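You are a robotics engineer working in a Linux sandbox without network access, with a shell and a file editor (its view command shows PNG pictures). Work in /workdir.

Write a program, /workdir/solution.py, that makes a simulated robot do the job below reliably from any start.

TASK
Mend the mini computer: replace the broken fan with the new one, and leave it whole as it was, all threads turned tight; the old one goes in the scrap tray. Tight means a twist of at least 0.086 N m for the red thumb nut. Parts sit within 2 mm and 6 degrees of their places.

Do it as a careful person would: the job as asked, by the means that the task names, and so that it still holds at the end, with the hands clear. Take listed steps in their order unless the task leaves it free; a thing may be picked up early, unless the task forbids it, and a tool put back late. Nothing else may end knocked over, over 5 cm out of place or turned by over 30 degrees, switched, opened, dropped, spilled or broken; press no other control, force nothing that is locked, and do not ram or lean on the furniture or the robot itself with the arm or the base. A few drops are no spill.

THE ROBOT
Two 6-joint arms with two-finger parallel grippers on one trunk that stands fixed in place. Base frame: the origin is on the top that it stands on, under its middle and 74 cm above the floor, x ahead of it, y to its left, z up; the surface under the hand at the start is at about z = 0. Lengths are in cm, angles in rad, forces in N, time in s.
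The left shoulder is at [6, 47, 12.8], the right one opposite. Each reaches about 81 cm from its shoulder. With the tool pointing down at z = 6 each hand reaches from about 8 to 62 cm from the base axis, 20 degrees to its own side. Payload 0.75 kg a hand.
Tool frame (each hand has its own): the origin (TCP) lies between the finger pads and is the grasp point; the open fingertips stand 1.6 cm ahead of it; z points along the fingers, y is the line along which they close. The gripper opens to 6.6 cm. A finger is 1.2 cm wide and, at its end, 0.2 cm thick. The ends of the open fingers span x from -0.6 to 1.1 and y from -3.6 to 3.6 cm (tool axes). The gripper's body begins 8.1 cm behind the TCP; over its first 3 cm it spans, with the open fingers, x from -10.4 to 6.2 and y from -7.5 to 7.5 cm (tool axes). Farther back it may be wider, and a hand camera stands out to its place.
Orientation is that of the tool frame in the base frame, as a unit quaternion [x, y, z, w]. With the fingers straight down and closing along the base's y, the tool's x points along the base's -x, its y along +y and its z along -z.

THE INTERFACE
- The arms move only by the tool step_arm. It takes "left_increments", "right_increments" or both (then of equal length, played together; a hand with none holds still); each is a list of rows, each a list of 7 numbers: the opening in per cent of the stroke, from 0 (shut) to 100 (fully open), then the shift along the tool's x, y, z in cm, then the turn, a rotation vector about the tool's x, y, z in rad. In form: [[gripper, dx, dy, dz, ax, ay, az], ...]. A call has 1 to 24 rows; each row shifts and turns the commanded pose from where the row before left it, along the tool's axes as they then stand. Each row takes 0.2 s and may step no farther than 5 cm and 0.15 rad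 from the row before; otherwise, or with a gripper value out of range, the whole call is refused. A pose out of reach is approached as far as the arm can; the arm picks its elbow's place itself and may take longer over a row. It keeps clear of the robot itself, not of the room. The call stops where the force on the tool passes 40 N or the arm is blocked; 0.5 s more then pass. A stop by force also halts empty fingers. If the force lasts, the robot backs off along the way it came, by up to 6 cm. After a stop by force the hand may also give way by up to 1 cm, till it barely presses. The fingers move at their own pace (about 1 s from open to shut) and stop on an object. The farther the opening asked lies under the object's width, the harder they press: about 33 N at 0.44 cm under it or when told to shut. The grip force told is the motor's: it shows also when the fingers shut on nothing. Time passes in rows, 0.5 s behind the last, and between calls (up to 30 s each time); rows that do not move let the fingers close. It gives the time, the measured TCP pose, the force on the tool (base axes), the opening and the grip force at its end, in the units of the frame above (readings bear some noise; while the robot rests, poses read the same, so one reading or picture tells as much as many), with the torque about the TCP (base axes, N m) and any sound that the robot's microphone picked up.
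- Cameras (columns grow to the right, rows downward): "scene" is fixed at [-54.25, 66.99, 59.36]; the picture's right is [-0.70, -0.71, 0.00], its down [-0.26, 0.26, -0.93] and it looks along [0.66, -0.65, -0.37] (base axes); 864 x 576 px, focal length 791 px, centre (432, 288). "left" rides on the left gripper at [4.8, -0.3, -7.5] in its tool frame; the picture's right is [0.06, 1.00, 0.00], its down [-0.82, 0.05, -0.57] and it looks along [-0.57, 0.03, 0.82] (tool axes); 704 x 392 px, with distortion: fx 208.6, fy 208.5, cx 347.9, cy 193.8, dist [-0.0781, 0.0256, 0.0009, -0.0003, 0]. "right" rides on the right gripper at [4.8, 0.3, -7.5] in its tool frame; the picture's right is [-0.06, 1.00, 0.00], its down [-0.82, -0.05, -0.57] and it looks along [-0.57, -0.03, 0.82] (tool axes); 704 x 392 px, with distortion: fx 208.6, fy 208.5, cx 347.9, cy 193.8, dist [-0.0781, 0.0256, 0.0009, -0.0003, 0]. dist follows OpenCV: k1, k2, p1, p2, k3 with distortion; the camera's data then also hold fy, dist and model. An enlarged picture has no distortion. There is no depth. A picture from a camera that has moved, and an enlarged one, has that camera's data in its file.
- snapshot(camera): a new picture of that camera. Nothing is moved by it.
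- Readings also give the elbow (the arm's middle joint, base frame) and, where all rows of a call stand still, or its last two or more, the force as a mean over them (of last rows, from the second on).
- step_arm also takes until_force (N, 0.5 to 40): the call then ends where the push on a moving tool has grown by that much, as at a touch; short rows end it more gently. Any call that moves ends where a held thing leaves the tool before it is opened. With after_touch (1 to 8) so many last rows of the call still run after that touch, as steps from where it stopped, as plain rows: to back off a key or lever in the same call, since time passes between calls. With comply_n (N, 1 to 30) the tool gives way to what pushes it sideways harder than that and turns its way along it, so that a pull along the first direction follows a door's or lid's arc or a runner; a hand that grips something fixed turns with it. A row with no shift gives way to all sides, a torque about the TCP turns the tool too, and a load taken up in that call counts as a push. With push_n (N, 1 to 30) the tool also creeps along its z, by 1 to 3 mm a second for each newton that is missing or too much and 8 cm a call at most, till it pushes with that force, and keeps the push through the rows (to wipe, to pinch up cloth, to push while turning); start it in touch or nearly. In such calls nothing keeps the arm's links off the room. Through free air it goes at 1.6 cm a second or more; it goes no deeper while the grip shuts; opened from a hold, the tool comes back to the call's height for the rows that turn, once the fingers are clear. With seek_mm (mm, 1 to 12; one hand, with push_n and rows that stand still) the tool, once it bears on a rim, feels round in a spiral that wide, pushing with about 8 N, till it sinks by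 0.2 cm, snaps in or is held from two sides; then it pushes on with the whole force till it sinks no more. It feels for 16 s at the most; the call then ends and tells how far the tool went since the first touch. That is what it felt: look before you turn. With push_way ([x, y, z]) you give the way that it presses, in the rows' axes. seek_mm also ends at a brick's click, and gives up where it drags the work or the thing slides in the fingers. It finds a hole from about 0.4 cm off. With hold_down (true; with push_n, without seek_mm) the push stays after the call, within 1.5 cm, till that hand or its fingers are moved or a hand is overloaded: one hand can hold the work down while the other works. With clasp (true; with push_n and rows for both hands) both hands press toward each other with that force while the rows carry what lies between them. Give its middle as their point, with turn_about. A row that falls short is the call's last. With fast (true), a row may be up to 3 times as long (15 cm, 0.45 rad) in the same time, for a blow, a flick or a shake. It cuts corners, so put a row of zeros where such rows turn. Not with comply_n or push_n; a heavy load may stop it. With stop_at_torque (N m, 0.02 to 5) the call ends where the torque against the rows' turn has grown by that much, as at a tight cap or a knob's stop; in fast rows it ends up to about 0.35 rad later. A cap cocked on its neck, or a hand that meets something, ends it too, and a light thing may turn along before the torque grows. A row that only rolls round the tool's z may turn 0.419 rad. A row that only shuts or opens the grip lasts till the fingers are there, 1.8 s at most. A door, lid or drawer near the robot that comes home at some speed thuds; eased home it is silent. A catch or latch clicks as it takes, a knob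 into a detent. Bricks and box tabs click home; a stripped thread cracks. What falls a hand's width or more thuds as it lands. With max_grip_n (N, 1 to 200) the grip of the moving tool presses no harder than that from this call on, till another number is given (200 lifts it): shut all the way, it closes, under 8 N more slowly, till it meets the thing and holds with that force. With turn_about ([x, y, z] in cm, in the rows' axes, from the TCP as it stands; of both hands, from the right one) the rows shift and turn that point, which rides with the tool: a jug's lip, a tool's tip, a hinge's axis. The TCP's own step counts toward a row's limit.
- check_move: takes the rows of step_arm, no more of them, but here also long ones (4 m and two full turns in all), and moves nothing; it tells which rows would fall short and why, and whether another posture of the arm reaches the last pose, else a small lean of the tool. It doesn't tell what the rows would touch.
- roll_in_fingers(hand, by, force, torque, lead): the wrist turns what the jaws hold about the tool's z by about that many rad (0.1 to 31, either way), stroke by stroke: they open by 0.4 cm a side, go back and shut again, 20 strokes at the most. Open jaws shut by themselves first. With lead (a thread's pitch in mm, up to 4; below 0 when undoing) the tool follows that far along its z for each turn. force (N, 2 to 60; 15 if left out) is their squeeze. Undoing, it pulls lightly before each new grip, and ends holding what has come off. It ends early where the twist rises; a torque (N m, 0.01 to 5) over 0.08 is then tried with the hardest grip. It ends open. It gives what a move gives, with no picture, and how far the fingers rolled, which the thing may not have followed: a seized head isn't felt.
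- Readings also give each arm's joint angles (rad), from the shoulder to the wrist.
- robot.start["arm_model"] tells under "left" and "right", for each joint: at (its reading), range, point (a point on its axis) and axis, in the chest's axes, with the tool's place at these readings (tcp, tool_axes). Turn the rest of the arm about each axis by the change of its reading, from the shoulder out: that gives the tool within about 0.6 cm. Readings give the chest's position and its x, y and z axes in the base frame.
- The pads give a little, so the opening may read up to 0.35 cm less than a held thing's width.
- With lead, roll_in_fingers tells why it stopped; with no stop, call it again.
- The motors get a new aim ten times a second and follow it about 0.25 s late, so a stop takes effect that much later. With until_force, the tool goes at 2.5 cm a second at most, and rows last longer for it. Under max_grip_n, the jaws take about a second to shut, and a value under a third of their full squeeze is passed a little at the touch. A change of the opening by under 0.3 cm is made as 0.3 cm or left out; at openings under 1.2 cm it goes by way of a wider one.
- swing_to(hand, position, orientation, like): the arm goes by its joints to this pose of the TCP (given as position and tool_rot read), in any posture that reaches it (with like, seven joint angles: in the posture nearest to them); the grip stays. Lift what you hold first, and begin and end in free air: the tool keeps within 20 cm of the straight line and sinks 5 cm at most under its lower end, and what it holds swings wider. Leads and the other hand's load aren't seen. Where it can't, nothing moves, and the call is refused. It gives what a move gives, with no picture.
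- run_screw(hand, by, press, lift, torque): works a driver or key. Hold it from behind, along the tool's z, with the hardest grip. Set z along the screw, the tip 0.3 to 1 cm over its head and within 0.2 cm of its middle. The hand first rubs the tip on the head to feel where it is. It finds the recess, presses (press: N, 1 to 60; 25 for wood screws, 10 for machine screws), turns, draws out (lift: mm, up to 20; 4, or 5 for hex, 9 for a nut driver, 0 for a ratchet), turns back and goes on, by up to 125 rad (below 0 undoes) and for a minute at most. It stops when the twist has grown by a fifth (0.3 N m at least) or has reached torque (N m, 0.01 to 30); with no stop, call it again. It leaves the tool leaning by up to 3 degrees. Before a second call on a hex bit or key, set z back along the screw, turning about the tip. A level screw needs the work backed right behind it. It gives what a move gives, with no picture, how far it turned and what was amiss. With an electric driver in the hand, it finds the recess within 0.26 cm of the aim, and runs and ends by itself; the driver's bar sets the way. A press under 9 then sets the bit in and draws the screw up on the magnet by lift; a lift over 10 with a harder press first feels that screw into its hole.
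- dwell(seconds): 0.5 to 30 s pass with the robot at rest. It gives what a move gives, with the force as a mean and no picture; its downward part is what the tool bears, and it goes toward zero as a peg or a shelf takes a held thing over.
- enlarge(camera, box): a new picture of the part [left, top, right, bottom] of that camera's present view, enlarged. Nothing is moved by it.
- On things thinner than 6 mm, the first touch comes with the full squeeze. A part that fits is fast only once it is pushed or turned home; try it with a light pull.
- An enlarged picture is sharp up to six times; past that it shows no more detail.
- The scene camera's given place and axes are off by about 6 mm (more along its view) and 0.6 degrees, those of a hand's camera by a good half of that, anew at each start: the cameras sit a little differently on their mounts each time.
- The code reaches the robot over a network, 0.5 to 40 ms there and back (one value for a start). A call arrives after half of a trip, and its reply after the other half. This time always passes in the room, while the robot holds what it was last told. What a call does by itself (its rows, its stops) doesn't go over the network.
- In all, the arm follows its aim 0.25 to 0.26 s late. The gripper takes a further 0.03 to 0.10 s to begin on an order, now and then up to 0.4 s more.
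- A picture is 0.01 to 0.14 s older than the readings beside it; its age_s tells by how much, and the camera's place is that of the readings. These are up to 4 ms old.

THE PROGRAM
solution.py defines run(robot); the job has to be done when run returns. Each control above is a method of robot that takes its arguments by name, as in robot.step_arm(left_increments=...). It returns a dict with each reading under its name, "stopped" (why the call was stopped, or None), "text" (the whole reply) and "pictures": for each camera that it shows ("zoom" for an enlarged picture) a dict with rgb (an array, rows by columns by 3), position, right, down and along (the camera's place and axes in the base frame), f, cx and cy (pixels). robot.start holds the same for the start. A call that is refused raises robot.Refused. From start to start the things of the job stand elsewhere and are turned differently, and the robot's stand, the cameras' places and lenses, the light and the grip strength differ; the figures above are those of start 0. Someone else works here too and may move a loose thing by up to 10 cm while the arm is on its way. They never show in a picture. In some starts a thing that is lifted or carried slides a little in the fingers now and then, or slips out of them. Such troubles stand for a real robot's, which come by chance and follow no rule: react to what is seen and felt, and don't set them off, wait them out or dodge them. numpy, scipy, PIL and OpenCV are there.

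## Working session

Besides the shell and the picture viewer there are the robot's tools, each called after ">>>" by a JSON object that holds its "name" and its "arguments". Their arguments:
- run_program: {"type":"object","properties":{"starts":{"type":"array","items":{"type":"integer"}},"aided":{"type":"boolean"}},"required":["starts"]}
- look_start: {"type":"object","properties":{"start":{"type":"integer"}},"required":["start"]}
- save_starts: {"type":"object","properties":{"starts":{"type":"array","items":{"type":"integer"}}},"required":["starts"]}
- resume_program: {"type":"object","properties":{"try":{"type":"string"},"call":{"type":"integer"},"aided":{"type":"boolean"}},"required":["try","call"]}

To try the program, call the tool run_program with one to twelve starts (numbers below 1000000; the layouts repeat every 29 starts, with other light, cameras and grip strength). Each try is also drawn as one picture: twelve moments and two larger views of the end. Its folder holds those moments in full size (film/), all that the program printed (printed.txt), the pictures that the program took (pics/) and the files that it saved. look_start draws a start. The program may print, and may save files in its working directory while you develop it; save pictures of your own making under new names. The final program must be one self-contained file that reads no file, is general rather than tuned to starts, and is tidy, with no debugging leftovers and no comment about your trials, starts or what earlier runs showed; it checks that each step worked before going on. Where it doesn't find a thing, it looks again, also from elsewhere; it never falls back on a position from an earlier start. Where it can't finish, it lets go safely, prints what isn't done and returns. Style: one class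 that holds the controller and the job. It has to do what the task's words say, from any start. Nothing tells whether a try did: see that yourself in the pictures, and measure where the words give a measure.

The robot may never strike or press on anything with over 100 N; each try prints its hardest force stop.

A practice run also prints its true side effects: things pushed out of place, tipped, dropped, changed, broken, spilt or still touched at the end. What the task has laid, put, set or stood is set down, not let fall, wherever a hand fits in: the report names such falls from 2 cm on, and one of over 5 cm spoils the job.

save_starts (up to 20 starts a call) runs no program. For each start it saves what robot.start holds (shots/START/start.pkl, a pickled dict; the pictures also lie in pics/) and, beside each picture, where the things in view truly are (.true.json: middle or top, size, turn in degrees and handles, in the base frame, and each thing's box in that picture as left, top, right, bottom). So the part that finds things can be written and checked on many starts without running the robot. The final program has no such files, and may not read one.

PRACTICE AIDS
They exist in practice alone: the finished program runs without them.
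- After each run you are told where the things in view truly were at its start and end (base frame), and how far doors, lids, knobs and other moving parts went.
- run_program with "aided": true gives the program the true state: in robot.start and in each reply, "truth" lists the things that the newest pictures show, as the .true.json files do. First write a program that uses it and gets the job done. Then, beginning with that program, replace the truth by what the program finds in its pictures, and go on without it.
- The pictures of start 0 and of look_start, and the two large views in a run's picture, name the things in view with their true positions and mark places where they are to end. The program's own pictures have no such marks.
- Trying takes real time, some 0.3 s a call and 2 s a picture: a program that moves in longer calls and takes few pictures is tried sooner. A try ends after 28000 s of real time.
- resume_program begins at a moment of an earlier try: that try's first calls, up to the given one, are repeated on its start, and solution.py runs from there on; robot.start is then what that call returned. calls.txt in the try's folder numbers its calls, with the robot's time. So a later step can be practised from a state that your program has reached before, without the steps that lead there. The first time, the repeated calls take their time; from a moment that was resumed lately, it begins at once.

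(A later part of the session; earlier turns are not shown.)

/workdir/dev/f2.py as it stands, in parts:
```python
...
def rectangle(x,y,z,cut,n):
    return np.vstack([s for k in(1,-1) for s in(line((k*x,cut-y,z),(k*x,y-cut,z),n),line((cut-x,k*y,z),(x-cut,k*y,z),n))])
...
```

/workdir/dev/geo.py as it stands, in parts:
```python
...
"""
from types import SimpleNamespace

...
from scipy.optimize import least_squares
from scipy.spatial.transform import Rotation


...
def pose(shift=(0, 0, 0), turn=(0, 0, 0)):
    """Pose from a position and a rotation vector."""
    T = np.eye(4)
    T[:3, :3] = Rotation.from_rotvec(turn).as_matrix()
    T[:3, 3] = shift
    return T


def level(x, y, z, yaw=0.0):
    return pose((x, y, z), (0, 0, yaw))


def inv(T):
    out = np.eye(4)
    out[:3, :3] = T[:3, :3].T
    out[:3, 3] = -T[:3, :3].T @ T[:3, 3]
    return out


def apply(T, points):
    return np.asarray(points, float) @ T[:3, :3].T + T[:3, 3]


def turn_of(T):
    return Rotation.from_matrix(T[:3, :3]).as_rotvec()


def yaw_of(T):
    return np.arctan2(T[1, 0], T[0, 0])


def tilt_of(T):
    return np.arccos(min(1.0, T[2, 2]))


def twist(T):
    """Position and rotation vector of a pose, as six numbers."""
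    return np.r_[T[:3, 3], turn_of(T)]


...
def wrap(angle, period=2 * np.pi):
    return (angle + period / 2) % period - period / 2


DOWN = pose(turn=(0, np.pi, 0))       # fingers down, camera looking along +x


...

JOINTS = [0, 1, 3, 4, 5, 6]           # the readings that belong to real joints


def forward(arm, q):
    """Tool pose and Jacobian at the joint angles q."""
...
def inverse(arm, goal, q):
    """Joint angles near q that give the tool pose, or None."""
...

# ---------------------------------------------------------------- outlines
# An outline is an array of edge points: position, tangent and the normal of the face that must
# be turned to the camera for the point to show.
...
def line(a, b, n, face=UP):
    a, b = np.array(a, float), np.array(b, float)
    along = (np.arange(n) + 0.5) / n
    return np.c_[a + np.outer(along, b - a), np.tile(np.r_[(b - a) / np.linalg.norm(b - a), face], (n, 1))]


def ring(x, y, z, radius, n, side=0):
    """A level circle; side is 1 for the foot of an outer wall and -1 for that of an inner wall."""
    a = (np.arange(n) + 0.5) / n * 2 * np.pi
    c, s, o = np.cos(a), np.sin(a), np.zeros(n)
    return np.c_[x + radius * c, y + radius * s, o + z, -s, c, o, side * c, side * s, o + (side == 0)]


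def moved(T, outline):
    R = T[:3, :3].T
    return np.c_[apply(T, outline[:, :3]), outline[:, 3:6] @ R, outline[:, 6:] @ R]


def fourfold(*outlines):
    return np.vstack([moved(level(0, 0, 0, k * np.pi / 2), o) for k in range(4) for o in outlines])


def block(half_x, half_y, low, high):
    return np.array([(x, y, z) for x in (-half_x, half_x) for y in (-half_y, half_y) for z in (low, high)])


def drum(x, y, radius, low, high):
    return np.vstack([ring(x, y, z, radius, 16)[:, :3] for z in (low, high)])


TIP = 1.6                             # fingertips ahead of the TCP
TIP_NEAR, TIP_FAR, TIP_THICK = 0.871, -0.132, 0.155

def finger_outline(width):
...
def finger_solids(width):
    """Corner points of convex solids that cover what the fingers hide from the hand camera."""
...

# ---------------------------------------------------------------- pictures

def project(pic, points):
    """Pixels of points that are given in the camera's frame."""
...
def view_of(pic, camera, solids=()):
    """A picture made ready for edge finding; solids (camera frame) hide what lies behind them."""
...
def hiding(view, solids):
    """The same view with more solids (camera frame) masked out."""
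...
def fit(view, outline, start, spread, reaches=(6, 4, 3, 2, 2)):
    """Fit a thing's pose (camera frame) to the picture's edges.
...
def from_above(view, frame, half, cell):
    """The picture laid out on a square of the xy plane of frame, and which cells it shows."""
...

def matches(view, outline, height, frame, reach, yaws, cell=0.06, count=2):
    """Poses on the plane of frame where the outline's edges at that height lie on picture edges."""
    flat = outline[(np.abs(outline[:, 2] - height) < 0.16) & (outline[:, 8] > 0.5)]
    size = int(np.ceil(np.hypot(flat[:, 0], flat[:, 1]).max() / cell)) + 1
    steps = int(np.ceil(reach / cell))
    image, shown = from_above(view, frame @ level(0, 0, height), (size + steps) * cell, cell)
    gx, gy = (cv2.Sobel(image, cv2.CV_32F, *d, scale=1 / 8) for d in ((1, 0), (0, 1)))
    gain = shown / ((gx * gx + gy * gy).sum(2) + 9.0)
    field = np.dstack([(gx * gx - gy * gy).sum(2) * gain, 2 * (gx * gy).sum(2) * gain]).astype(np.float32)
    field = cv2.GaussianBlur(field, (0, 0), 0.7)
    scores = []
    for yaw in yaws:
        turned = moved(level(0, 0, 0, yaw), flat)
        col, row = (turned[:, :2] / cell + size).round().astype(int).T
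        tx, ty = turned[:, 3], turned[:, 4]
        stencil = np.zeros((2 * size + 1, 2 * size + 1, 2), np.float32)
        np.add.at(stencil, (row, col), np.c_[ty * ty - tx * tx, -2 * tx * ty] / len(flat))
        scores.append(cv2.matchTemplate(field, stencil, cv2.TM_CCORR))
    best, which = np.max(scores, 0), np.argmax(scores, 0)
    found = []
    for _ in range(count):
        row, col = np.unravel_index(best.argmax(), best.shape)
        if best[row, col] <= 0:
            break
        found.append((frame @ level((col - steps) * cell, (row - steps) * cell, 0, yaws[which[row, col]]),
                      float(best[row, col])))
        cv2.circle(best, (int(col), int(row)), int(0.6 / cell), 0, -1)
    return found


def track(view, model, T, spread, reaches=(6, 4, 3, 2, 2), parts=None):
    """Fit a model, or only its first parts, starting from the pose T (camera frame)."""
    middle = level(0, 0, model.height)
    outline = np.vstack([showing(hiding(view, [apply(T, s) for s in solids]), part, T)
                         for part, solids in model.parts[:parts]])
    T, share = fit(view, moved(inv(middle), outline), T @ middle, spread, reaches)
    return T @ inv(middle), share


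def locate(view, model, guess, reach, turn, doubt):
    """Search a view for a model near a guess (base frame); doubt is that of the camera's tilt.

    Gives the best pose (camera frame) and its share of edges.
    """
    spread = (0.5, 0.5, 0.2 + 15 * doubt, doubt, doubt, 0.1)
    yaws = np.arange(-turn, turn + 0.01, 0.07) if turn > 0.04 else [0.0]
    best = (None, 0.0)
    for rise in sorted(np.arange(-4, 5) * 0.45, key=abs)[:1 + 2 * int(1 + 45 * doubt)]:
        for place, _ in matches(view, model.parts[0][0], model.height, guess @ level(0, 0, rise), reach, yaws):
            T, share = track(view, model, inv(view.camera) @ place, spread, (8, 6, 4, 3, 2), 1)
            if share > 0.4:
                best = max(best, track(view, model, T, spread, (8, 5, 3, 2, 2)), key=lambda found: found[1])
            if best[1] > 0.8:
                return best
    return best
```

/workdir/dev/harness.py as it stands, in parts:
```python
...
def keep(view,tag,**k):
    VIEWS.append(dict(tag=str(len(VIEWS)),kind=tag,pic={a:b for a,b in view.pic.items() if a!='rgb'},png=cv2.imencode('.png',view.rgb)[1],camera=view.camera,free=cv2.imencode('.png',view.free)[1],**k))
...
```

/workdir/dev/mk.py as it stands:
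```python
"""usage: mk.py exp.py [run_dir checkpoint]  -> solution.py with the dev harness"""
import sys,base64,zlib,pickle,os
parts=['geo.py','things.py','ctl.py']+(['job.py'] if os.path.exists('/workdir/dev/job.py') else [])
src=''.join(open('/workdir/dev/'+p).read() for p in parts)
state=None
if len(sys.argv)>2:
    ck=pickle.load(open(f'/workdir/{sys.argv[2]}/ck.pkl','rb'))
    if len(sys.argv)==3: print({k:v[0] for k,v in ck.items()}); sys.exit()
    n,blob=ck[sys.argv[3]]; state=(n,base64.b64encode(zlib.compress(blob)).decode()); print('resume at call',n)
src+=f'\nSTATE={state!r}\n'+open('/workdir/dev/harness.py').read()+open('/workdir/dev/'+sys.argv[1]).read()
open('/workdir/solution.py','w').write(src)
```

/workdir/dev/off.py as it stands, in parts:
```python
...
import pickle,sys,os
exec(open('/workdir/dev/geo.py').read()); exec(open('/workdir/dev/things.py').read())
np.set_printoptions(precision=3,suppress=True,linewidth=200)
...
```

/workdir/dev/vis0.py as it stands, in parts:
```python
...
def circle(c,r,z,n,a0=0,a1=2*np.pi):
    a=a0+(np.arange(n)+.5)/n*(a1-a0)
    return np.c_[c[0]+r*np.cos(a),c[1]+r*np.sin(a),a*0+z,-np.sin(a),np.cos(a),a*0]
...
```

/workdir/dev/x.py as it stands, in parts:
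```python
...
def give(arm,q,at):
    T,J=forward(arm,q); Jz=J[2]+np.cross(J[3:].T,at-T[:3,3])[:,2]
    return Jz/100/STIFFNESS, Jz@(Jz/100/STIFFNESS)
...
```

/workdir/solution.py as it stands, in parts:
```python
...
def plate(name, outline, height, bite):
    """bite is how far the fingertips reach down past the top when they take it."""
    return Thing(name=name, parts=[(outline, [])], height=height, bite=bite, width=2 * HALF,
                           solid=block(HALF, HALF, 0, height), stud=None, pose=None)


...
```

```bash
cd /workdir; mkdir -p dev/old; cp dev/geo.py dev/things.py dev/ctl.py dev/job.py dev/harness.py dev/mk.py dev/old/
python3 - <<'E'
s=open('dev/geo.py').read()
s=s.replace('''from scipy.spatial.transform import Rotation
''','''from scipy.spatial.transform import Rotation
''')
s=s.replace('''DOWN = pose(turn=(0, np.pi, 0))       # fingers down, camera looking along +x
''','''def flat(T, z=0.0):
    """The level pose at that height which lies nearest to T."""
    return level(T[0, 3], T[1, 3], z, yaw_of(T))


DOWN = pose(turn=(0, np.pi, 0))       # fingers down, camera looking along +x
''')
s=s.replace('''JOINTS = [0, 1, 3, 4, 5, 6]           # the readings that belong to real joints
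''','''JOINTS = [0, 1, 3, 4, 5, 6]           # the readings that belong to real joints
STIFFNESS = np.array([43, 265, 227, 78, 37, 10.4])     # of the joints, N m per rad
''')
s=s.replace('''# ---------------------------------------------------------------- outlines
''','''def give(arm, q, point):
    """How far the joints, and a point on the tool, give way to one newton that pushes it upward."""
    T, jacobian = forward(arm, q)
    lever = jacobian[2] + np.cross(jacobian[3:].T, point - T[:3, 3])[:, 2]
    turns = lever / 100 / STIFFNESS
    return turns, lever @ turns


# ---------------------------------------------------------------- outlines and solids
''')
s=s.replace('''def moved(T, outline):''','''def rectangle(half_x, half_y, z, corner, n):
    return np.vstack([side for s in (1, -1) for side in (
        line((s * half_x, corner - half_y, z), (s * half_x, half_y - corner, z), n),
        line((corner - half_x, s * half_y, z), (half_x - corner, s * half_y, z), n))])


def moved(T, outline):''')
s=s.replace('''TIP = 1.6                             # fingertips ahead of the TCP
''','''def room(points, blocks):
    """Each point's distance from the nearest of the blocks, given as (pose, corner points)."""
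    gaps = []
    for frame, solid in blocks:
        local = apply(inv(frame), points)
        gaps.append(np.linalg.norm(local - np.clip(local, solid.min(0), solid.max(0)), axis=-1))
    return np.min(gaps, 0)


# ---------------------------------------------------------------- the hand

TIP = 1.6                             # fingertips ahead of the TCP
''')
s=s.replace('''# ---------------------------------------------------------------- pictures
''','''def hand_solids(opening):
    """Blocks that cover the hand: the fingers in slices, their rail, the camera, a bracket, the wrist."""
    spans = [(max(TIP_FAR - 0.35 * back, -2.6), min(TIP_NEAR + 0.18 * back, 2.6),
              min(opening / 2 + TIP_THICK + 0.51 * back, 7.5), TIP - back, TIP - back + 0.5)
             for back in np.arange(0.5, 10.1, 0.5)]
    spans += [(-2.6, 2.6, 7.5, -11.1, -8.1), (2.6, 6.2, 1.6, -11.1, -7.0),
              (-10.4, -2.6, 2.2, -13.5, -9.5), (-3.8, 3.8, 3.8, -22.0, -11.1)]
    return [block((near - far) / 2, half, low, high) + ((near + far) / 2, 0, 0) for far, near, half, low, high in spans]


def hand_points(opening):
    """Points spread through the hand, at most 1.5 cm apart."""
    grids = [np.meshgrid(*(np.linspace(low, high, int((high - low) / 1.5) + 2)
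                           for low, high in zip(solid.min(0), solid.max(0)))) for solid in hand_solids(opening)]
    return np.vstack([np.reshape(grid, (3, -1)).T for grid in grids])


def leaning(point, bearing, tilt, back=0.0):
    """Pose of the tool that points at a point along a bearing, tilted from the upright, from that far back."""
    return level(*point, bearing) @ pose(turn=(0, -tilt, 0)) @ DOWN @ pose((-TIP_NEAR, 0, -TIP - back))


# ---------------------------------------------------------------- pictures
''')
a=s.index('def matches'); b=s.index('def track')
s=s[:a]+'''def tinted(image, hue):
    """Which pixels of a smoothed picture are strongly coloured in that hue (degrees)."""
    hsv = cv2.cvtColor(np.square(image / 256), cv2.COLOR_RGB2HSV)
    return (np.abs(wrap(hsv[..., 0] - hue, 360)) < 18) & (hsv[..., 1] > 0.4)


def matches(view, model, frame, reach, yaws, cell, count, apart):
    """Poses on the plane of frame where the model's top edges lie on picture edges, with their scores."""
    outline = model.parts[0][0]
    top = outline[(np.abs(outline[:, 2] - model.height) < 0.2) & (outline[:, 8] > 0.5)]
    size = int(np.ceil(np.hypot(top[:, 0], top[:, 1]).max() / cell)) + 1
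    steps = int(np.ceil(reach / cell))
    image, shown = from_above(view, frame @ level(0, 0, model.height), (size + steps) * cell, cell)
    gx, gy = (cv2.Sobel(image, cv2.CV_32F, *d, scale=1 / 8) for d in ((1, 0), (0, 1)))
    gain = shown / ((gx * gx + gy * gy).sum(2) + 9.0)
    field = np.dstack([(gx * gx - gy * gy).sum(2) * gain, 2 * (gx * gy).sum(2) * gain]).astype(np.float32)
    field = cv2.GaussianBlur(field, (0, 0), 0.7)
    scores = []
    for yaw in yaws:
        turned = moved(level(0, 0, 0, yaw), top)
        col, row = (turned[:, :2] / cell + size).round().astype(int).T
        tx, ty = turned[:, 3], turned[:, 4]
        stencil = np.zeros((2 * size + 1, 2 * size + 1, 2), np.float32)
        np.add.at(stencil, (row, col), np.c_[ty * ty - tx * tx, -2 * tx * ty] / len(top))
        scores.append(cv2.matchTemplate(field, stencil, cv2.TM_CCORR))
    best, which = np.max(scores, 0), np.argmax(scores, 0)
    if model.hue is not None:
        share = cv2.blur((tinted(image, model.hue) * shown).astype(np.float32), (int(1.5 * size),) * 2)
        best *= np.minimum(share[size:-size, size:-size] / 0.15, 1)
    found = []
    for _ in range(count):
        row, col = np.unravel_index(best.argmax(), best.shape)
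        if best[row, col] < 0.1:
            break
        found.append(frame @ level((col - steps) * cell, (row - steps) * cell, 0, yaws[which[row, col]]))
        cv2.circle(best, (int(col), int(row)), int(apart / cell), 0, -1)
    return found


'''+s[b:]
s=s.replace("when the model's top edges lie on picture edges, with their scores","x").replace("lie on picture edges, with their scores.","lie on picture edges, the best first.")
s=s.replace('''        for place, _ in matches(view, model.parts[0][0], model.height, guess @ level(0, 0, rise), reach, yaws):''','''        for place in matches(view, model, guess @ level(0, 0, rise), reach, yaws, model.cell, 2, 0.6):''')
s=s.replace('''    yaws = np.arange(-turn, turn + 0.01, 0.07) if turn > 0.04 else [0.0]
''','''    yaws = np.arange(-int(turn / 0.06), int(turn / 0.06) + 1) * 0.06
''')
open('dev/geo.py','w').write(s)
E
cat > dev/things.py <<'E'


# ---------------------------------------------------------------- the things
# A model has parts, each an outline with the solids that can hide it; the first part is the one
# searched for, on a grid of that cell size.  period is the turn after which it looks the same.

HALF = 2.5                            # half the side of the fans, the filter and the guard
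STUDS = np.array([(-2.0, -2.0, 0.0), (2.0, 2.0, 0.0)])
CASE_TOP, SINK_TOP, STUD_TOP = 3.97, 5.2, 8.8
NUT_RADIUS, NUT_HEIGHT = 0.8, 1.1
TRAY_FLOOR = 0.4


def plate_outline(height, opening):
    return np.vstack([fourfold(line((HALF, -2.1, height), (HALF, 2.1, height), 30), ring(2, 2, height, 0.22, 16)),
                      ring(0, 0, height, opening, 100)])


CASE = rectangle(7.975, 6.47, CASE_TOP, 0.5, 55)
CASE_SOLID, STACK_SOLID = block(8, 6.5, 0, CASE_TOP), block(2.7, 2.7, 0, STUD_TOP)
GUARD = np.vstack([plate_outline(0.5, 2.18)]
                  + [ring(0, 0, 0.33, r + s, n) for r, n in ((0.6, 16), (1.145, 28), (1.69, 40)) for s in (-0.09, 0.09)])
FILTER = plate_outline(0.6, 2.285)
FAN = np.vstack([plate_outline(1.5, 2.28), ring(0, 0, 1.47, 0.905, 48), ring(0, 0, 1.47, 0.2, 12)])
NUT = np.vstack([ring(0, 0, NUT_HEIGHT - 0.02, 0.78, 48), ring(0, 0, NUT_HEIGHT - 0.02, 0.225, 16)])
TRAY = rectangle(5.45, 6.45, 2.75, 1.2, 40)


def new_thing(name, outline, solid, period, hue=None, cell=0.06, bite=0.0, stud=None):
    """pose is where the thing lies loose, place where it sits in the computer's frame, and bite how
    far the fingertips reach down past its top when they take it."""
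    return SimpleNamespace(name=name, parts=[(outline, [])], solid=solid, height=solid[:, 2].max(),
                           width=np.ptp(solid[:, 0]).round(1), period=period, hue=hue, cell=cell, bite=bite,
                           stud=stud, pose=None, place=None)


def new_plate(name, outline, height, bite, hue=None):
    return new_thing(name, outline, block(HALF, HALF, 0, height), np.pi / 2, hue, bite=bite)


def new_nut(stud):
    solid = np.vstack([drum(0, 0, NUT_RADIUS, 0, NUT_HEIGHT), ((NUT_RADIUS, 0, 0), (-NUT_RADIUS, 0, 0))])
    return new_thing('thumb nut', NUT, solid, 0.0, hue=0, cell=0.05, bite=0.72, stud=stud)


def grip_on(thing, yaw, shift=(0, 0, 0)):
    """The tool's pose in the frame of a thing that it takes, the pads' middle as near to shift as can be.

    A nut is taken in line with the wrist instead.
    """
    ahead = 0.0 if thing.stud is not None else (np.cos(yaw), np.sin(yaw), 0) @ np.array(shift) + 0.37
    return level(0, 0, thing.height - thing.bite + TIP, yaw) @ DOWN @ pose((-ahead, 0, 0))
E
cat > dev/ctl.py <<'E'


MOUNTS = {'left': pose((4.8, -0.29, -7.43), np.radians((-28.07, -26.42, 83.60))),
          'right': pose((4.8, 0.29, -7.43), np.radians((-26.90, -28.50, 90.23)))}
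MAST = [(np.eye(4), block(5, 5, 0, 6)), (np.eye(4), block(3, 3, 0, 60))]
DITHER = np.array([0.016, 0.026, -0.021, 0.031, 0.023, 0.039])     # beyond each joint's friction
QUARTERS = np.arange(4) * np.pi / 2
REACH = 59.5                          # from shoulder to wrist, with the elbow still bent a little
WRIST = (0, 0, -20)                   # in the tool's frame
ROLL = 2.9                            # how far the wrist is rolled either way
FULL_OPEN = 6.6
HARDEST = 200                         # a grip limit that limits nothing
CLEAR = 13.0                          # at this height the tool passes over everything with its load
HOLD_TILT, HOLD_FORCE = 1.08, 32.0    # of the hand that holds the computer down


class Mender:
    """Works both arms.  The worker does all the work on the computer; the helper holds it down and
    carries what lies beyond the worker's reach.  A step that goes wrong raises RuntimeError."""

    def __init__(self, robot):
        self.robot = robot
        self.now = robot.start
        self.arms = [self.new_arm(hand) for hand in ('left', 'right')]
        self.worker, self.helper = self.arms
        self.scene = SimpleNamespace(hand='scene', doubt=0.02, held=None)
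        self.pc = None
        self.binding = STUDS[0]       # the stud on which plates are taken to bind, till one shows otherwise
        self.draw_yaw = 0.0           # the worker's yaw over the computer while the helper holds it
        self.pressing = None          # the helper's way back while it does
        self.tray = new_thing('scrap tray', TRAY, block(5.5, 6.5, 0, 2.8), np.pi, hue=46, cell=0.12)
        self.old_fan = new_plate('broken fan', FAN, 1.5, 1.1)
        self.new_fan = new_plate('new fan', FAN, 1.5, 1.1, hue=18)
        self.filter = new_plate('dust filter', FILTER, 0.6, 0.42, hue=215)
        self.guard = new_plate('finger guard', GUARD, 0.5, 0.34)
        self.nuts = [new_nut(stud) for stud in STUDS]
        self.things = [self.old_fan, self.new_fan, self.filter, self.guard, *self.nuts, self.tray]
        for thing in (self.old_fan, self.filter, self.guard, *self.nuts):
            thing.place = self.seat(thing)

    def new_arm(self, hand):
        """An arm's model and state.  aim is the joint angles last commanded, lag how far the joints
        sag behind it, offset the error of their readings, hold the pose of the held thing in the hand."""
        model, chest = self.now['arm_model'][hand], np.array(self.now['chest position'])
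        tool = pose(model['tcp'] + chest, Rotation.from_matrix(np.transpose(model['tool_axes'])).as_rotvec())
        axes, points = np.array(model['axis'])[JOINTS], np.array(model['point'])[JOINTS] + chest
        axes[5], points[5] = -tool[:3, 2], tool[:3, 3]
        arm = SimpleNamespace(
            hand=hand, zero=np.array(model['at'])[JOINTS], limits=np.array(model['range'])[JOINTS], points=points,
            axes=axes / np.linalg.norm(axes, axis=1, keepdims=True), tool=tool, shoulder=np.r_[points[0, :2], chest[2]],
            offset=np.zeros(6), lag=np.zeros(6), mount=MOUNTS[hand], doubt=0.08, opening=FULL_OPEN,
            held=None, hold=None, parked=False, gauged=False)
        arm.aim = self.joints(arm)
        return arm

    def other(self, arm):
        return self.helper if arm is self.worker else self.worker

    # ------------------------------------------------------------ readings
    def joints(self, arm):
        """Joint angles as read, taken from the pose reading, which is the finer one."""
        rough = np.array(self.now[arm.hand + '_joint angles'])[JOINTS]
        read = pose(self.now[arm.hand + '_position'], Rotation.from_quat(self.now[arm.hand + '_tool_rot']).as_rotvec())
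        fine = inverse(arm, read, rough)
        return rough if fine is None else fine

    def tool(self, arm):
        return forward(arm, self.joints(arm) + arm.offset)[0]

    def width(self, arm):
        return self.now[arm.hand + '_gripper_width']

    def lift(self, arm):
        """The upward force on the tool."""
        return self.now.get(arm.hand + '_mean force', self.now[arm.hand + '_ft_force'])[2]

    # ------------------------------------------------------------ motion
    def play(self, arm, path, **options):
        """Lead the aim through joint angles, one row each."""
        rows = []
        for q in path:
            step = twist(inv(forward(arm, arm.aim)[0]) @ forward(arm, q)[0])
            most = 0.41 if np.abs(step[:5]).max() < 1e-7 else 0.14
            pieces = int(max(np.linalg.norm(step[:3]) / 4.5, np.abs(q - arm.aim).max() / 0.41,
                             np.linalg.norm(step[3:]) / most)) + 1
            places = [forward(arm, arm.aim + (q - arm.aim) * k / pieces)[0] for k in range(pieces + 1)]
            rows += [[100 * arm.opening / FULL_OPEN, *twist(inv(a) @ b).round(6).tolist()]
                     for a, b in zip(places, places[1:])]
            arm.aim = np.array(q)
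        for first in range(0, len(rows), 24):
            self.now = self.robot.step_arm(**{arm.hand + '_increments': rows[first:first + 24]}, **options)
            if self.now['stopped'] or 'out of reach' in self.now['text']:
                print('CUT', self.now['stopped'], [l for l in self.now['text'].split('\n') if 'out of reach' in l])  #D
                arm.aim, arm.lag = self.joints(arm), np.zeros(6)
                raise RuntimeError(f"the {arm.hand} arm stopped: {self.now['stopped'] or 'out of reach'}")

    def glide(self, arm, end, rows, **options):
        """Lead the aim evenly to those joint angles and let the arm catch up."""
        self.play(arm, [arm.aim + (end - arm.aim) * min(1, (k + 1) / rows) for k in range(rows + 2)], **options)

    def aimed(self, arm):
        """The true pose of the tool that the aim stands for."""
        return forward(arm, arm.aim - arm.lag + arm.offset)[0]

    def aim_for(self, arm, goal, near=None):
        """The aim that brings the tool to a true pose."""
        q = inverse(arm, goal, (arm.aim if near is None else near) - arm.lag + arm.offset)
        if q is None:
            raise RuntimeError('a place is out of reach')
        return q - arm.offset + arm.lag

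    def move(self, arm, goal, stride=2.5):
        """Go along a straight line to a true pose, rolling the way that the wrist's range allows."""
        start = self.aimed(arm)
        shift, turn = goal[:3, 3] - start[:3, 3], turn_of(inv(start) @ goal)
        n = int(max(np.linalg.norm(shift) / 2, np.linalg.norm(turn) / 0.3)) + 1
        knots = [arm.aim]
        for s in np.arange(1, n + 1) / n:
            knots.append(self.aim_for(arm, pose(shift * s) @ start @ pose(turn=turn * s), knots[-1]))
        knots = np.array(knots)
        unwind = np.clip(wrap(knots[-1, 5]), -3.0, 3.0) - knots[-1, 5]
        knots[:, 5] += np.linspace(0, unwind, n + 1)
        rows = int(max(np.linalg.norm(shift) / stride, np.linalg.norm(turn + (0, 0, unwind)) / 0.13)) + 1
        at = np.arange(1, rows + 3) / rows * n
        self.play(arm, np.transpose([np.interp(at, np.arange(n + 1), k) for k in knots.T]))

    def swing(self, arm, q):
        """Go to an aim joint by joint, as is needed to bend the wrist over to its other side."""
        T = forward(arm, q)[0]
        self.now = self.robot.swing_to(hand=arm.hand, position=T[:3, 3].tolist(), like=np.insert(q, 2, 0).tolist(),
                                       orientation=Rotation.from_matrix(T[:3, :3]).as_quat().tolist())
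        arm.aim, arm.lag = q, np.zeros(6)
        if self.now['stopped'] or np.abs(self.joints(arm) - q).max() > 0.3:
            print('SWING', q, self.joints(arm), self.now['stopped'])  #D
            arm.aim = self.joints(arm)
            raise RuntimeError(f'the {arm.hand} arm did not swing round')

    def shake(self, arm, end, size=1.0, rows=22):
        """Take the aim to end under a dying dither, which leaves no joint held off by its friction."""
        start = arm.aim
        self.play(arm, [start + (end - start) * min(1, (k + 1) / 6) + DITHER * size * (-1) ** k * (1 - k / rows)
                        for k in range(rows)] + [end, end])

    def settle(self, arm, goal, within=0.1, height=0.2, tries=8):
        """Bring the tool to a true pose, that closely sideways and in height."""
        for n in range(tries):
            self.shake(arm, self.aim_for(arm, goal))
            arm.lag = np.clip(arm.lag + (arm.aim - self.joints(arm) - arm.lag) * max(0.8 / (n + 1), 0.25), -0.04, 0.04)
            miss = twist(inv(goal) @ self.tool(arm))
            if np.linalg.norm(miss * (1, 1, 0, 2, 2, 2)) < within and abs(miss[2]) < height:
                break
        print('  settle', n + 1, (miss * MM).round(1))  #D
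        if np.linalg.norm(miss[:3]) > 0.5:
            raise RuntimeError(f'the {arm.hand} hand does not get to its place')

    def dip(self, arm, depth):
        """Lower the aim by the shoulder alone, which disturbs the tool's place sideways the least."""
        self.glide(arm, arm.aim - depth / forward(arm, arm.aim)[1][2, 1] * np.eye(6)[1], int(abs(depth) / 0.1) + 1)

    def roll(self, arm, end, stride=0.4):
        self.glide(arm, np.r_[arm.aim[:5], end], int(abs(end - arm.aim[5]) / stride) + 1)

    def jaws(self, arm, opening, **options):
        arm.opening = opening
        self.play(arm, [arm.aim] * 3, **options)

    # ------------------------------------------------------------ getting about
    def bearing(self, arm, T):
        """The direction in which a place lies from the arm's shoulder."""
        return np.arctan2(*(T[:3, 3] - arm.shoulder)[1::-1])

    def distance(self, arm, T):
        return np.hypot(*(T[:3, 3] - arm.shoulder)[:2])

    def roll_for(self, arm, goal):
        """How far the wrist is rolled with the tool pointing down at that pose."""
        return abs(wrap(yaw_of(goal @ DOWN) - self.bearing(arm, goal)))

    def excess(self, arm, goal):
        """By how much a pose lies too far out, as a level shift."""
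        wrist = apply(goal, WRIST) - arm.shoulder
        return wrist * (1, 1, 0) * max(0.0, 1 - np.sqrt(max(REACH ** 2 - wrist[2] ** 2, 0)) / np.hypot(*wrist[:2]))

    def drawn_in(self, arm, goal):
        return pose(-self.excess(arm, goal)) @ goal

    def rise(self, arm, height):
        here = self.aimed(arm)
        if here[2, 3] < height - 0.3:
            self.move(arm, self.drawn_in(arm, level(0, 0, height - here[2, 3]) @ here), 1.0)

    def travel(self, arm, goal):
        """Go to a pose over the things on the table and round the mast, the other arm out of the way."""
        if self.pressing is None:
            self.park(self.other(arm))
        arm.parked = False
        self.cross(arm, goal)

    def cross(self, arm, goal):
        self.rise(arm, CLEAR)
        above = self.drawn_in(arm, level(0, 0, max(0.0, CLEAR - goal[2, 3])) @ goal)
        here = self.aimed(arm)
        way = above[:3, 3] - here[:3, 3]
        share = -here[:2, 3] @ way[:2] / (way[:2] @ way[:2] + 1e-9)
        nearest = here[:3, 3] + share * way
        if 0.1 < share < 0.9 and np.hypot(*nearest[:2]) < 15:
            nearest[:2] *= 16 / np.hypot(*nearest[:2])
            self.move(arm, self.drawn_in(arm, level(*nearest, self.bearing(arm, pose(nearest))) @ DOWN))
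        self.move(arm, above)
        if goal[2, 3] < CLEAR:
            self.move(arm, self.drawn_in(arm, goal), 1.0)

    def park(self, arm):
        if not arm.parked:
            self.cross(arm, level(28, 0.85 * arm.shoulder[1], 28) @ DOWN)
            arm.parked = True

    def obstacles(self, but=None):
        loose = [(thing.pose, thing.solid) for thing in self.things if thing.pose is not None and thing is not but]
        return MAST + [(self.pc, CASE_SOLID), (self.pc, STACK_SOLID)] + loose

    def easiest(self, arm, goals, but=None):
        """The index of the tool pose that has the most room and needs the least roll and stretch."""
        points, blocks = hand_points(FULL_OPEN), self.obstacles(but)
        return int(np.argmax([min(room(apply(goal, points), blocks).min(), 2.5) - 0.25 * self.roll_for(arm, goal)
                              - 9 * (self.roll_for(arm, goal) > 2.75)
                              - 3 * np.linalg.norm(self.excess(arm, level(0, 0, 4) @ goal)) for goal in goals]))

    def free_spot(self, shared):
        """A bare place on the robot's side of the table, which both arms reach if it is to be shared."""
        spots = np.array([(x, y, 1.0) for x in range(0, 24) for y in range(-40, 41)])
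        near, far = (np.hypot(*(spots - arm.shoulder)[:, :2].T) for arm in (self.worker, self.helper))
        stretch = np.maximum(near, far) if shared else near
        merit = (np.minimum(room(spots, self.obstacles()), 8.5) - 2 * np.maximum(15 - np.hypot(*spots[:, :2].T), 0)
                 - 2 * np.maximum(22 - np.minimum(near, far), 0) - 0.5 * np.maximum(spots[:, 0] - 19, 0)
                 - 0.1 * np.maximum(stretch - 40, 0) - 3 * np.maximum(stretch - 55, 0)
                 - 0.03 * np.hypot(*(spots - self.pc[:3, 3])[:, :2].T))
        if not shared:
            merit -= 0.5 * np.maximum(self.distance(self.helper, self.pc) + 5 - far, 0)
        return level(*spots[merit.argmax(), :2], 0)
E
cat > dev/see.py <<'E'

    # ------------------------------------------------------------ seeing
    def look(self, eye, points=None):
        """A picture of a hand's or the scene's camera, enlarged around the given points if there are any."""
        if points is None:
            pic = self.robot.snapshot(camera=eye.hand)['pictures'][eye.hand]
            eye.lens = {key: value for key, value in pic.items() if key != 'rgb'}
            eye.size = np.array(np.shape(pic['rgb'])[1::-1])
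        if eye is self.scene:
            camera, fingers = pose(eye.lens['position']), []
            camera[:3, :3] = Rotation.from_matrix(np.transpose([eye.lens[k] for k in ('right', 'down', 'along')])).as_matrix()
        else:
            camera, fingers = self.tool(eye) @ eye.mount, [apply(inv(eye.mount), s) for s in finger_solids(self.width(eye))]
        if points is not None:
            u = project(eye.lens, apply(inv(camera), points))
            low, high = np.clip(u.min(0), 0, eye.size - 40), np.clip(u.max(0), 40, eye.size)
            half = eye.size * np.clip(((high - low) / eye.size).max(), 0.19, 0.7) / 2
            middle = np.clip((low + high) / 2, half, eye.size - half)
            box = [int(v) for v in (*(middle - half), *(middle + half))]
            pic = self.robot.enlarge(camera=eye.hand, box=box)['pictures']['zoom']
        return view_of(pic, camera, fingers)

    def past_load(self, eye, view):
        return hiding(view, [apply(inv(eye.mount) @ eye.hold, eye.held.solid)]) if eye.held else view

    def find_mount(self, arm):
        """Measure from the open fingers where the camera sits on the hand."""
        self.jaws(arm, FULL_OPEN)
        outline, T = finger_outline(self.width(arm)), inv(MOUNTS[arm.hand])
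        tips = apply(self.tool(arm), block(1.5, 3.9, 0, 2.2))
        for points, reaches in ((None, (12, 10, 8, 6, 4, 3, 2, 2)), (tips, (6, 4, 3, 2, 2))):
            view = view_of(self.look(arm, points).pic, None)
            T, share = fit(view, outline, T, (0.4, 0.4, 0.4, 0.003, 0.003, 0.006), reaches)
            arm.mount = inv(T)
        print('mount', arm.hand, arm.mount[:3, 3].round(2), np.degrees(turn_of(T @ MOUNTS[arm.hand])).round(2), share)  #D
        keep(view, 'mount', T=T, items=[(outline, T)])  #D
        if share < 0.6:
            raise RuntimeError(f'the {arm.hand} fingers are not to be seen')

    def gauge(self, arm):
        """Find the errors of an arm's joint readings by looking at the computer from several sides."""
        sightings, arm.doubt = [], 0.08
        for height, side, roll, lean in ((19, 0, 0, 0), (15, 0, 0, 0), (16, 4, -0.8, 0), (16, -4, 0.8, 0),
                                         (12, 0, 1.5, 0), (12, 0, -2.0, 0), (15, 0, 0, 0.6)):
            if lean and arm is self.worker:
                continue
            goal = self.over_computer(arm, height, side, roll, lean)
            self.travel(arm, goal)
            if not sightings:
                self.find_mount(arm)
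            view, before = self.see_computer(arm, 1.2 if sightings else 3.0), self.pc
            sightings.append((self.joints(arm), arm.mount @ view.computer))
            misfit = self.fit_offsets(arm, sightings)
            self.pc, arm.doubt = self.tool(arm) @ sightings[-1][1], 0.02
        if misfit > 2.5:
            raise RuntimeError(f'the views of the {arm.hand} camera do not agree')
        arm.doubt, arm.gauged = 0.01, True

    def over_computer(self, arm, height, side=0.0, roll=0.0, lean=0.0):
        """A tool pose that points at the computer's top, leaning at least as far as the arm's reach needs."""
        middle = level(*self.pc[:2, 3], 8, self.bearing(arm, self.pc))
        for tilt in np.arange(lean, 1.0, 0.05):
            goal = (middle @ pose(turn=(0, -tilt, 0))
                    @ level(abs(side) / 2, side, height - 8 + 4 * tilt, roll) @ DOWN)
            if not self.excess(arm, goal).any():
                break
        return goal

    def fit_offsets(self, arm, sightings):
        """Fit the joints' offsets so that all sightings show the computer level and at one place.
        Gives the mean misfit, in units of the sightings' scatter."""
        top = level(0, 0, 7.0)

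        def misses(offset):
            seen = [forward(arm, q + offset)[0] @ T @ top for q, T in sightings]
            places = np.array([(*T[:2, 3], wrap(yaw_of(T) - yaw_of(seen[0]))) for T in seen])
            upright = np.array([(T[2, 3] - top[2, 3], *T[:2, 2]) for T in seen])
            q = sightings[0][0]
            tip = (forward(arm, q + offset)[0] - forward(arm, q)[0])[:3, 3]
            return np.r_[offset / 0.07, tip / 0.7, ((places - places.mean(0)) / (0.04, 0.04, 0.004)).ravel(),
                         (upright / (0.05, 0.005, 0.005)).ravel()]
        result = least_squares(misses, arm.offset, loss='soft_l1')
        arm.offset = result.x
        print('  offsets', np.degrees(arm.offset).round(2), np.abs(result.fun[9:]).mean().round(2))  #D
        return np.abs(result.fun[9:]).mean()

    def seat(self, thing):
        """Where a thing belongs in the computer's frame."""
        stack = [self.old_fan, self.filter, self.guard]
        count = {id(self.filter): 1, id(self.guard): 2}.get(id(thing), 0 if thing.stud is None else 3)
        seat = level(0, 0, SINK_TOP + sum(plate.height for plate in stack[:count]))
        return seat if thing.stud is None else seat @ pose(thing.stud)

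    def studs_above(self, height):
        return [drum(x, y, 0.22, min(height, STUD_TOP), STUD_TOP) for x, y, _ in STUDS]

    def computer(self, case_only=False):
        """The model of the computer with all that is on it now."""
        fitted = [thing for thing in self.things if thing.place is not None]
        plates = [thing for thing in fitted if thing.stud is None]
        top = max([SINK_TOP] + [thing.place[2, 3] + thing.height for thing in plates])
        tall = self.studs_above(top) + [apply(thing.place, thing.solid) for thing in fitted if thing.stud is not None]
        case = (CASE, tall + [block(2.85, 2.85, CASE_TOP, top)])
        model = SimpleNamespace(height=CASE_TOP, parts=[case], cell=0.1, hue=None, period=np.pi, solid=CASE_SOLID)
        if plates and not case_only:
            model.height, model.cell = top, plates[-1].cell
            model.parts.insert(0, (moved(plates[-1].place, plates[-1].parts[0][0]), tall))
        return model

    def scan(self, eye, outer, model, last, heights=(0.0,)):
        """Search a camera's whole picture for the outer model, then check likely places against the
        full one in enlarged pictures.  Gives the pose whose yaw is nearest to the last, or None."""
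        view = self.past_load(eye, self.look(eye))
        keep(view, 'scan')  #D
        cell = 2.2 * outer.cell
        yaws = np.arange(0, outer.period + 0.01, 1.5 * cell / outer.solid[:, 0].max())
        known = [thing.pose for thing in self.things if thing.pose is not None and thing is not model]
        for height in heights:
            guesses = [guess for guess in matches(view, outer, level(18, 0, height), 42, yaws, cell, 8, 2.5)
                       if all(np.linalg.norm((guess - T)[:2, 3]) > 3 for T in known)
                       and (not height or room(guess[:3, 3], [(self.pc, CASE_SOLID)]) < 0.5)]
            for guess in guesses[:3]:
                guess = guess @ level(0, 0, 0, wrap(last - yaw_of(guess), outer.period) if False else 0)
                close = self.past_load(eye, self.look(eye, apply(guess, outer.solid * 1.4)))
                T, share = locate(close, model, guess, 1.0, 0.13 * bool(outer.period), eye.doubt)
                keep(close, 'scan', T=T, items=[(p, T) for p, _ in model.parts] if T is not None else [])  #D
                print('  scan', eye.hand, len(VIEWS) - 1, getattr(model, 'name', 'pc'), guess[:3, 3], round(share, 2))  #D
                if share > 0.65:
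                    found = close.camera @ T
                    turn = wrap(yaw_of(found) - last, outer.period) if outer.period else 0.0
                    return level(*found[:2, 3], height, last + turn)
        return None

    def search(self, arm, last, *wanted):
        """Look from one place after another: around the last known pose, then all over the table."""
        places = []
        if last is not None:
            over = level(*last[:2, 3], 21, self.bearing(arm, last))
            places = [(arm, over @ level(ahead, side, 0) @ DOWN) for ahead, side in ((3, 0), (-6, 4), (10, -4))]
        places.append((self.scene, None))
        places += [(eye, level(x, 0.35 * eye.shoulder[1], 30) @ DOWN) for x in (24, 10, 37) for eye in self.arms
                   if eye is arm or self.pressing is None and not eye.held]
        for eye, goal in places:
            if goal is not None:
                self.travel(eye, goal)
            found = self.scan(eye, *wanted)
            if found is not None:
                return found
        return None

    def find_computer(self, arm):
        last = -1.73 if self.pc is None else yaw_of(self.pc)
        found = self.search(arm, self.pc, self.computer(True), self.computer(), last)
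        if found is None:
            raise RuntimeError('the computer is not to be seen')
        self.pc = found

    def find(self, arm, thing):
        """Search for a loose thing, which may have been moved or have fallen on the table or the case."""
        last = 0.0 if thing.pose is None else yaw_of(thing.pose)
        found = self.search(arm, thing.pose, thing, thing, last, (0.0,) if thing.pose is None else (0.0, CASE_TOP))
        if found is None:
            raise RuntimeError(f'the {thing.name} is not to be seen')
        thing.pose = found

    def see_computer(self, arm, reach=0.8, case_only=False):
        """Measure where the computer is.  If it is not about where it was, find it, and raise."""
        view = self.look(arm, apply(self.pc, np.vstack([block(3 + reach, 3 + reach, 6, 9), block(5, 5, 4, 4)])))
        model, bare = self.computer(case_only), self.past_load(arm, view)
        spread = (0.3, 0.3, 0.3, max(arm.doubt, 0.02 * case_only), max(arm.doubt, 0.02 * case_only), 0.05)
        T, share = track(bare, model, inv(view.camera) @ self.pc, spread, (10, 8, 5, 3, 2, 2))
        if share < 0.8:
            print('  tracking', share)  #D
            T, share = max((T, share), locate(bare, model, flat(self.pc), reach, 0.13, arm.doubt), key=lambda f: f[1])
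        keep(bare, 'pc', T=T, items=[(p, T) for p, _ in model.parts])  #D
        if share < 0.6:
            self.lost = True
            raise RuntimeError('the computer is not where it was')
        self.pc, view.computer = view.camera @ T, T
        print(' pc', len(VIEWS) - 1, round(share, 2), apply(self.pc, (0, 0, 7.8)), np.degrees([yaw_of(self.pc), tilt_of(self.pc)]))  #D
        return view

    def see_plate(self, arm, thing, reach=0.8):
        """Measure how the top plate sits on the studs; it may have sunk or tipped since it was last seen."""
        view = self.see_computer(arm, reach, True)
        across = np.array([1, -1, 0]) / np.sqrt(2)
        guesses = [thing.place] + [
            level(0, 0, height, yaw_of(thing.place)) @ pose(turn=tip * across) for tip in (0, 0.1, -0.1, 0.2, -0.2)
            for height in np.arange(self.seat(thing)[2, 3], STUD_TOP + 0.5, 0.3)]
        best = (None, 0.0)
        for guess in guesses:
            studs = [apply(view.computer, s) for s in self.studs_above(guess[2, 3] + thing.height)]
            best = max(best, track(hiding(view, studs), thing, view.computer @ guess, (0.2, 0.2, 0.2, 0.05, 0.05, 0.05),
                                   (8, 5, 3, 2, 2)), key=lambda found: found[1])
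            if best[1] > 0.85:
                break
        keep(view, 'plate', T=best[0], items=[(thing.parts[0][0], best[0])] if best[1] else [])  #D
        if best[1] < 0.65:
            thing.pose, thing.place = flat(self.pc @ thing.place), None
            raise RuntimeError(f'the {thing.name} is not on the studs')
        thing.place = inv(view.computer) @ best[0]
        print(' plate', len(VIEWS) - 1, round(best[1], 2), (twist(inv(self.seat(thing)) @ thing.place) * MM).round(1))  #D

    def see_nut(self, arm, nut):
        """Measure how far a nut on its stud stands above its seat."""
        view, seat = self.see_computer(arm), self.seat(nut)
        best = (None, 0.0)
        for height in (nut.place[2, 3], *(seat[2, 3] + np.arange(0, 0.7, 0.2))):
            guess = view.computer @ level(*seat[:2, 3], height)
            best = max(best, fit(view, NUT, guess, (0.02, 0.02, 0.3, 0.002, 0.002, 0.002), (6, 4, 3, 2)), key=lambda f: f[1])
            if best[1] > 0.75:
                break
        print('  nut', round((inv(view.computer @ seat) @ best[0])[2, 3], 3) if best[1] else None, round(best[1], 2))  #D
        if best[1] < 0.5:
            raise RuntimeError('a thumb nut is not to be seen on its stud')
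        nut.place = level(*seat[:2, 3], (inv(view.computer) @ best[0])[2, 3])
        return nut.place[2, 3] - seat[2, 3]

    def see_load(self, arm, view=None):
        """Measure how the held thing lies in the fingers, where it may have slid."""
        thing, best = arm.held, (None, 0.0)
        if abs(self.width(arm) - thing.width + 0.1) > 0.35:
            raise RuntimeError(f'the {thing.name} has slipped from the fingers')
        view = view or self.look(arm, apply(self.tool(arm) @ arm.hold, thing.solid * 1.3))
        if thing.place is not None:
            view = hiding(view, [apply(view.computer, s) for s in self.studs_above(thing.place[2, 3] + thing.height)])
        middle = pose((0.37, 0, TIP - thing.bite / 2))
        for turn, x, z in product((0, 0.1, -0.1, 0.25, -0.25), (0, 0.3, -0.3, 0.6, -0.6), (0, 0.3)):
            guess = inv(arm.mount) @ middle @ pose((x, 0, z), (0, turn, 0)) @ inv(middle) @ arm.hold
            best = max(best, track(view, thing, guess, (0.2, 0.2, 0.2, 0.06, 0.06, 0.02), (8, 6, 4, 3, 2, 2)), key=lambda f: f[1])
            if best[1] > 0.8:
                break
        keep(view, 'load', T=best[0], items=[(thing.parts[0][0], best[0])] if best[1] else [])  #D
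        if best[1] < 0.6:
            raise RuntimeError(f'the {thing.name} is not to be seen in the fingers')
        print(' load', len(VIEWS) - 1, round(best[1], 2), (twist(inv(arm.hold) @ arm.mount @ best[0]) * MM).round(1))  #D
        arm.hold = arm.mount @ best[0]

    def see_loose(self, arm, thing, reach):
        """Measure where a loose thing lies.  Tells whether it is about where it was."""
        half = thing.solid[:, :2].max() + reach + 0.5
        view = self.past_load(arm, self.look(arm, apply(thing.pose, block(half, half, 0, thing.height))))
        T, share = locate(view, thing, thing.pose, reach, 0.13 * bool(thing.period), 0.01)
        keep(view, 'loose', T=T, items=[(thing.parts[0][0], T)] if T is not None else [])  #D
        print(' loose', len(VIEWS) - 1, round(share, 2), (twist(inv(thing.pose) @ view.camera @ T) * MM).round(1) if share else '')  #D
        if share > 0.6:
            thing.pose = view.camera @ T
        return share > 0.6
E
sed -i 's/^from types import SimpleNamespace/from itertools import product\nfrom types import SimpleNamespace/' dev/geo.py
sed -i '/if False else 0/d; s/view, before = self.see_computer(arm, 1.2 if sightings else 3.0), self.pc/view = self.see_computer(arm, 1.2 if sightings else 3.0)/' dev/see.py
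```

```text
(no output)
```

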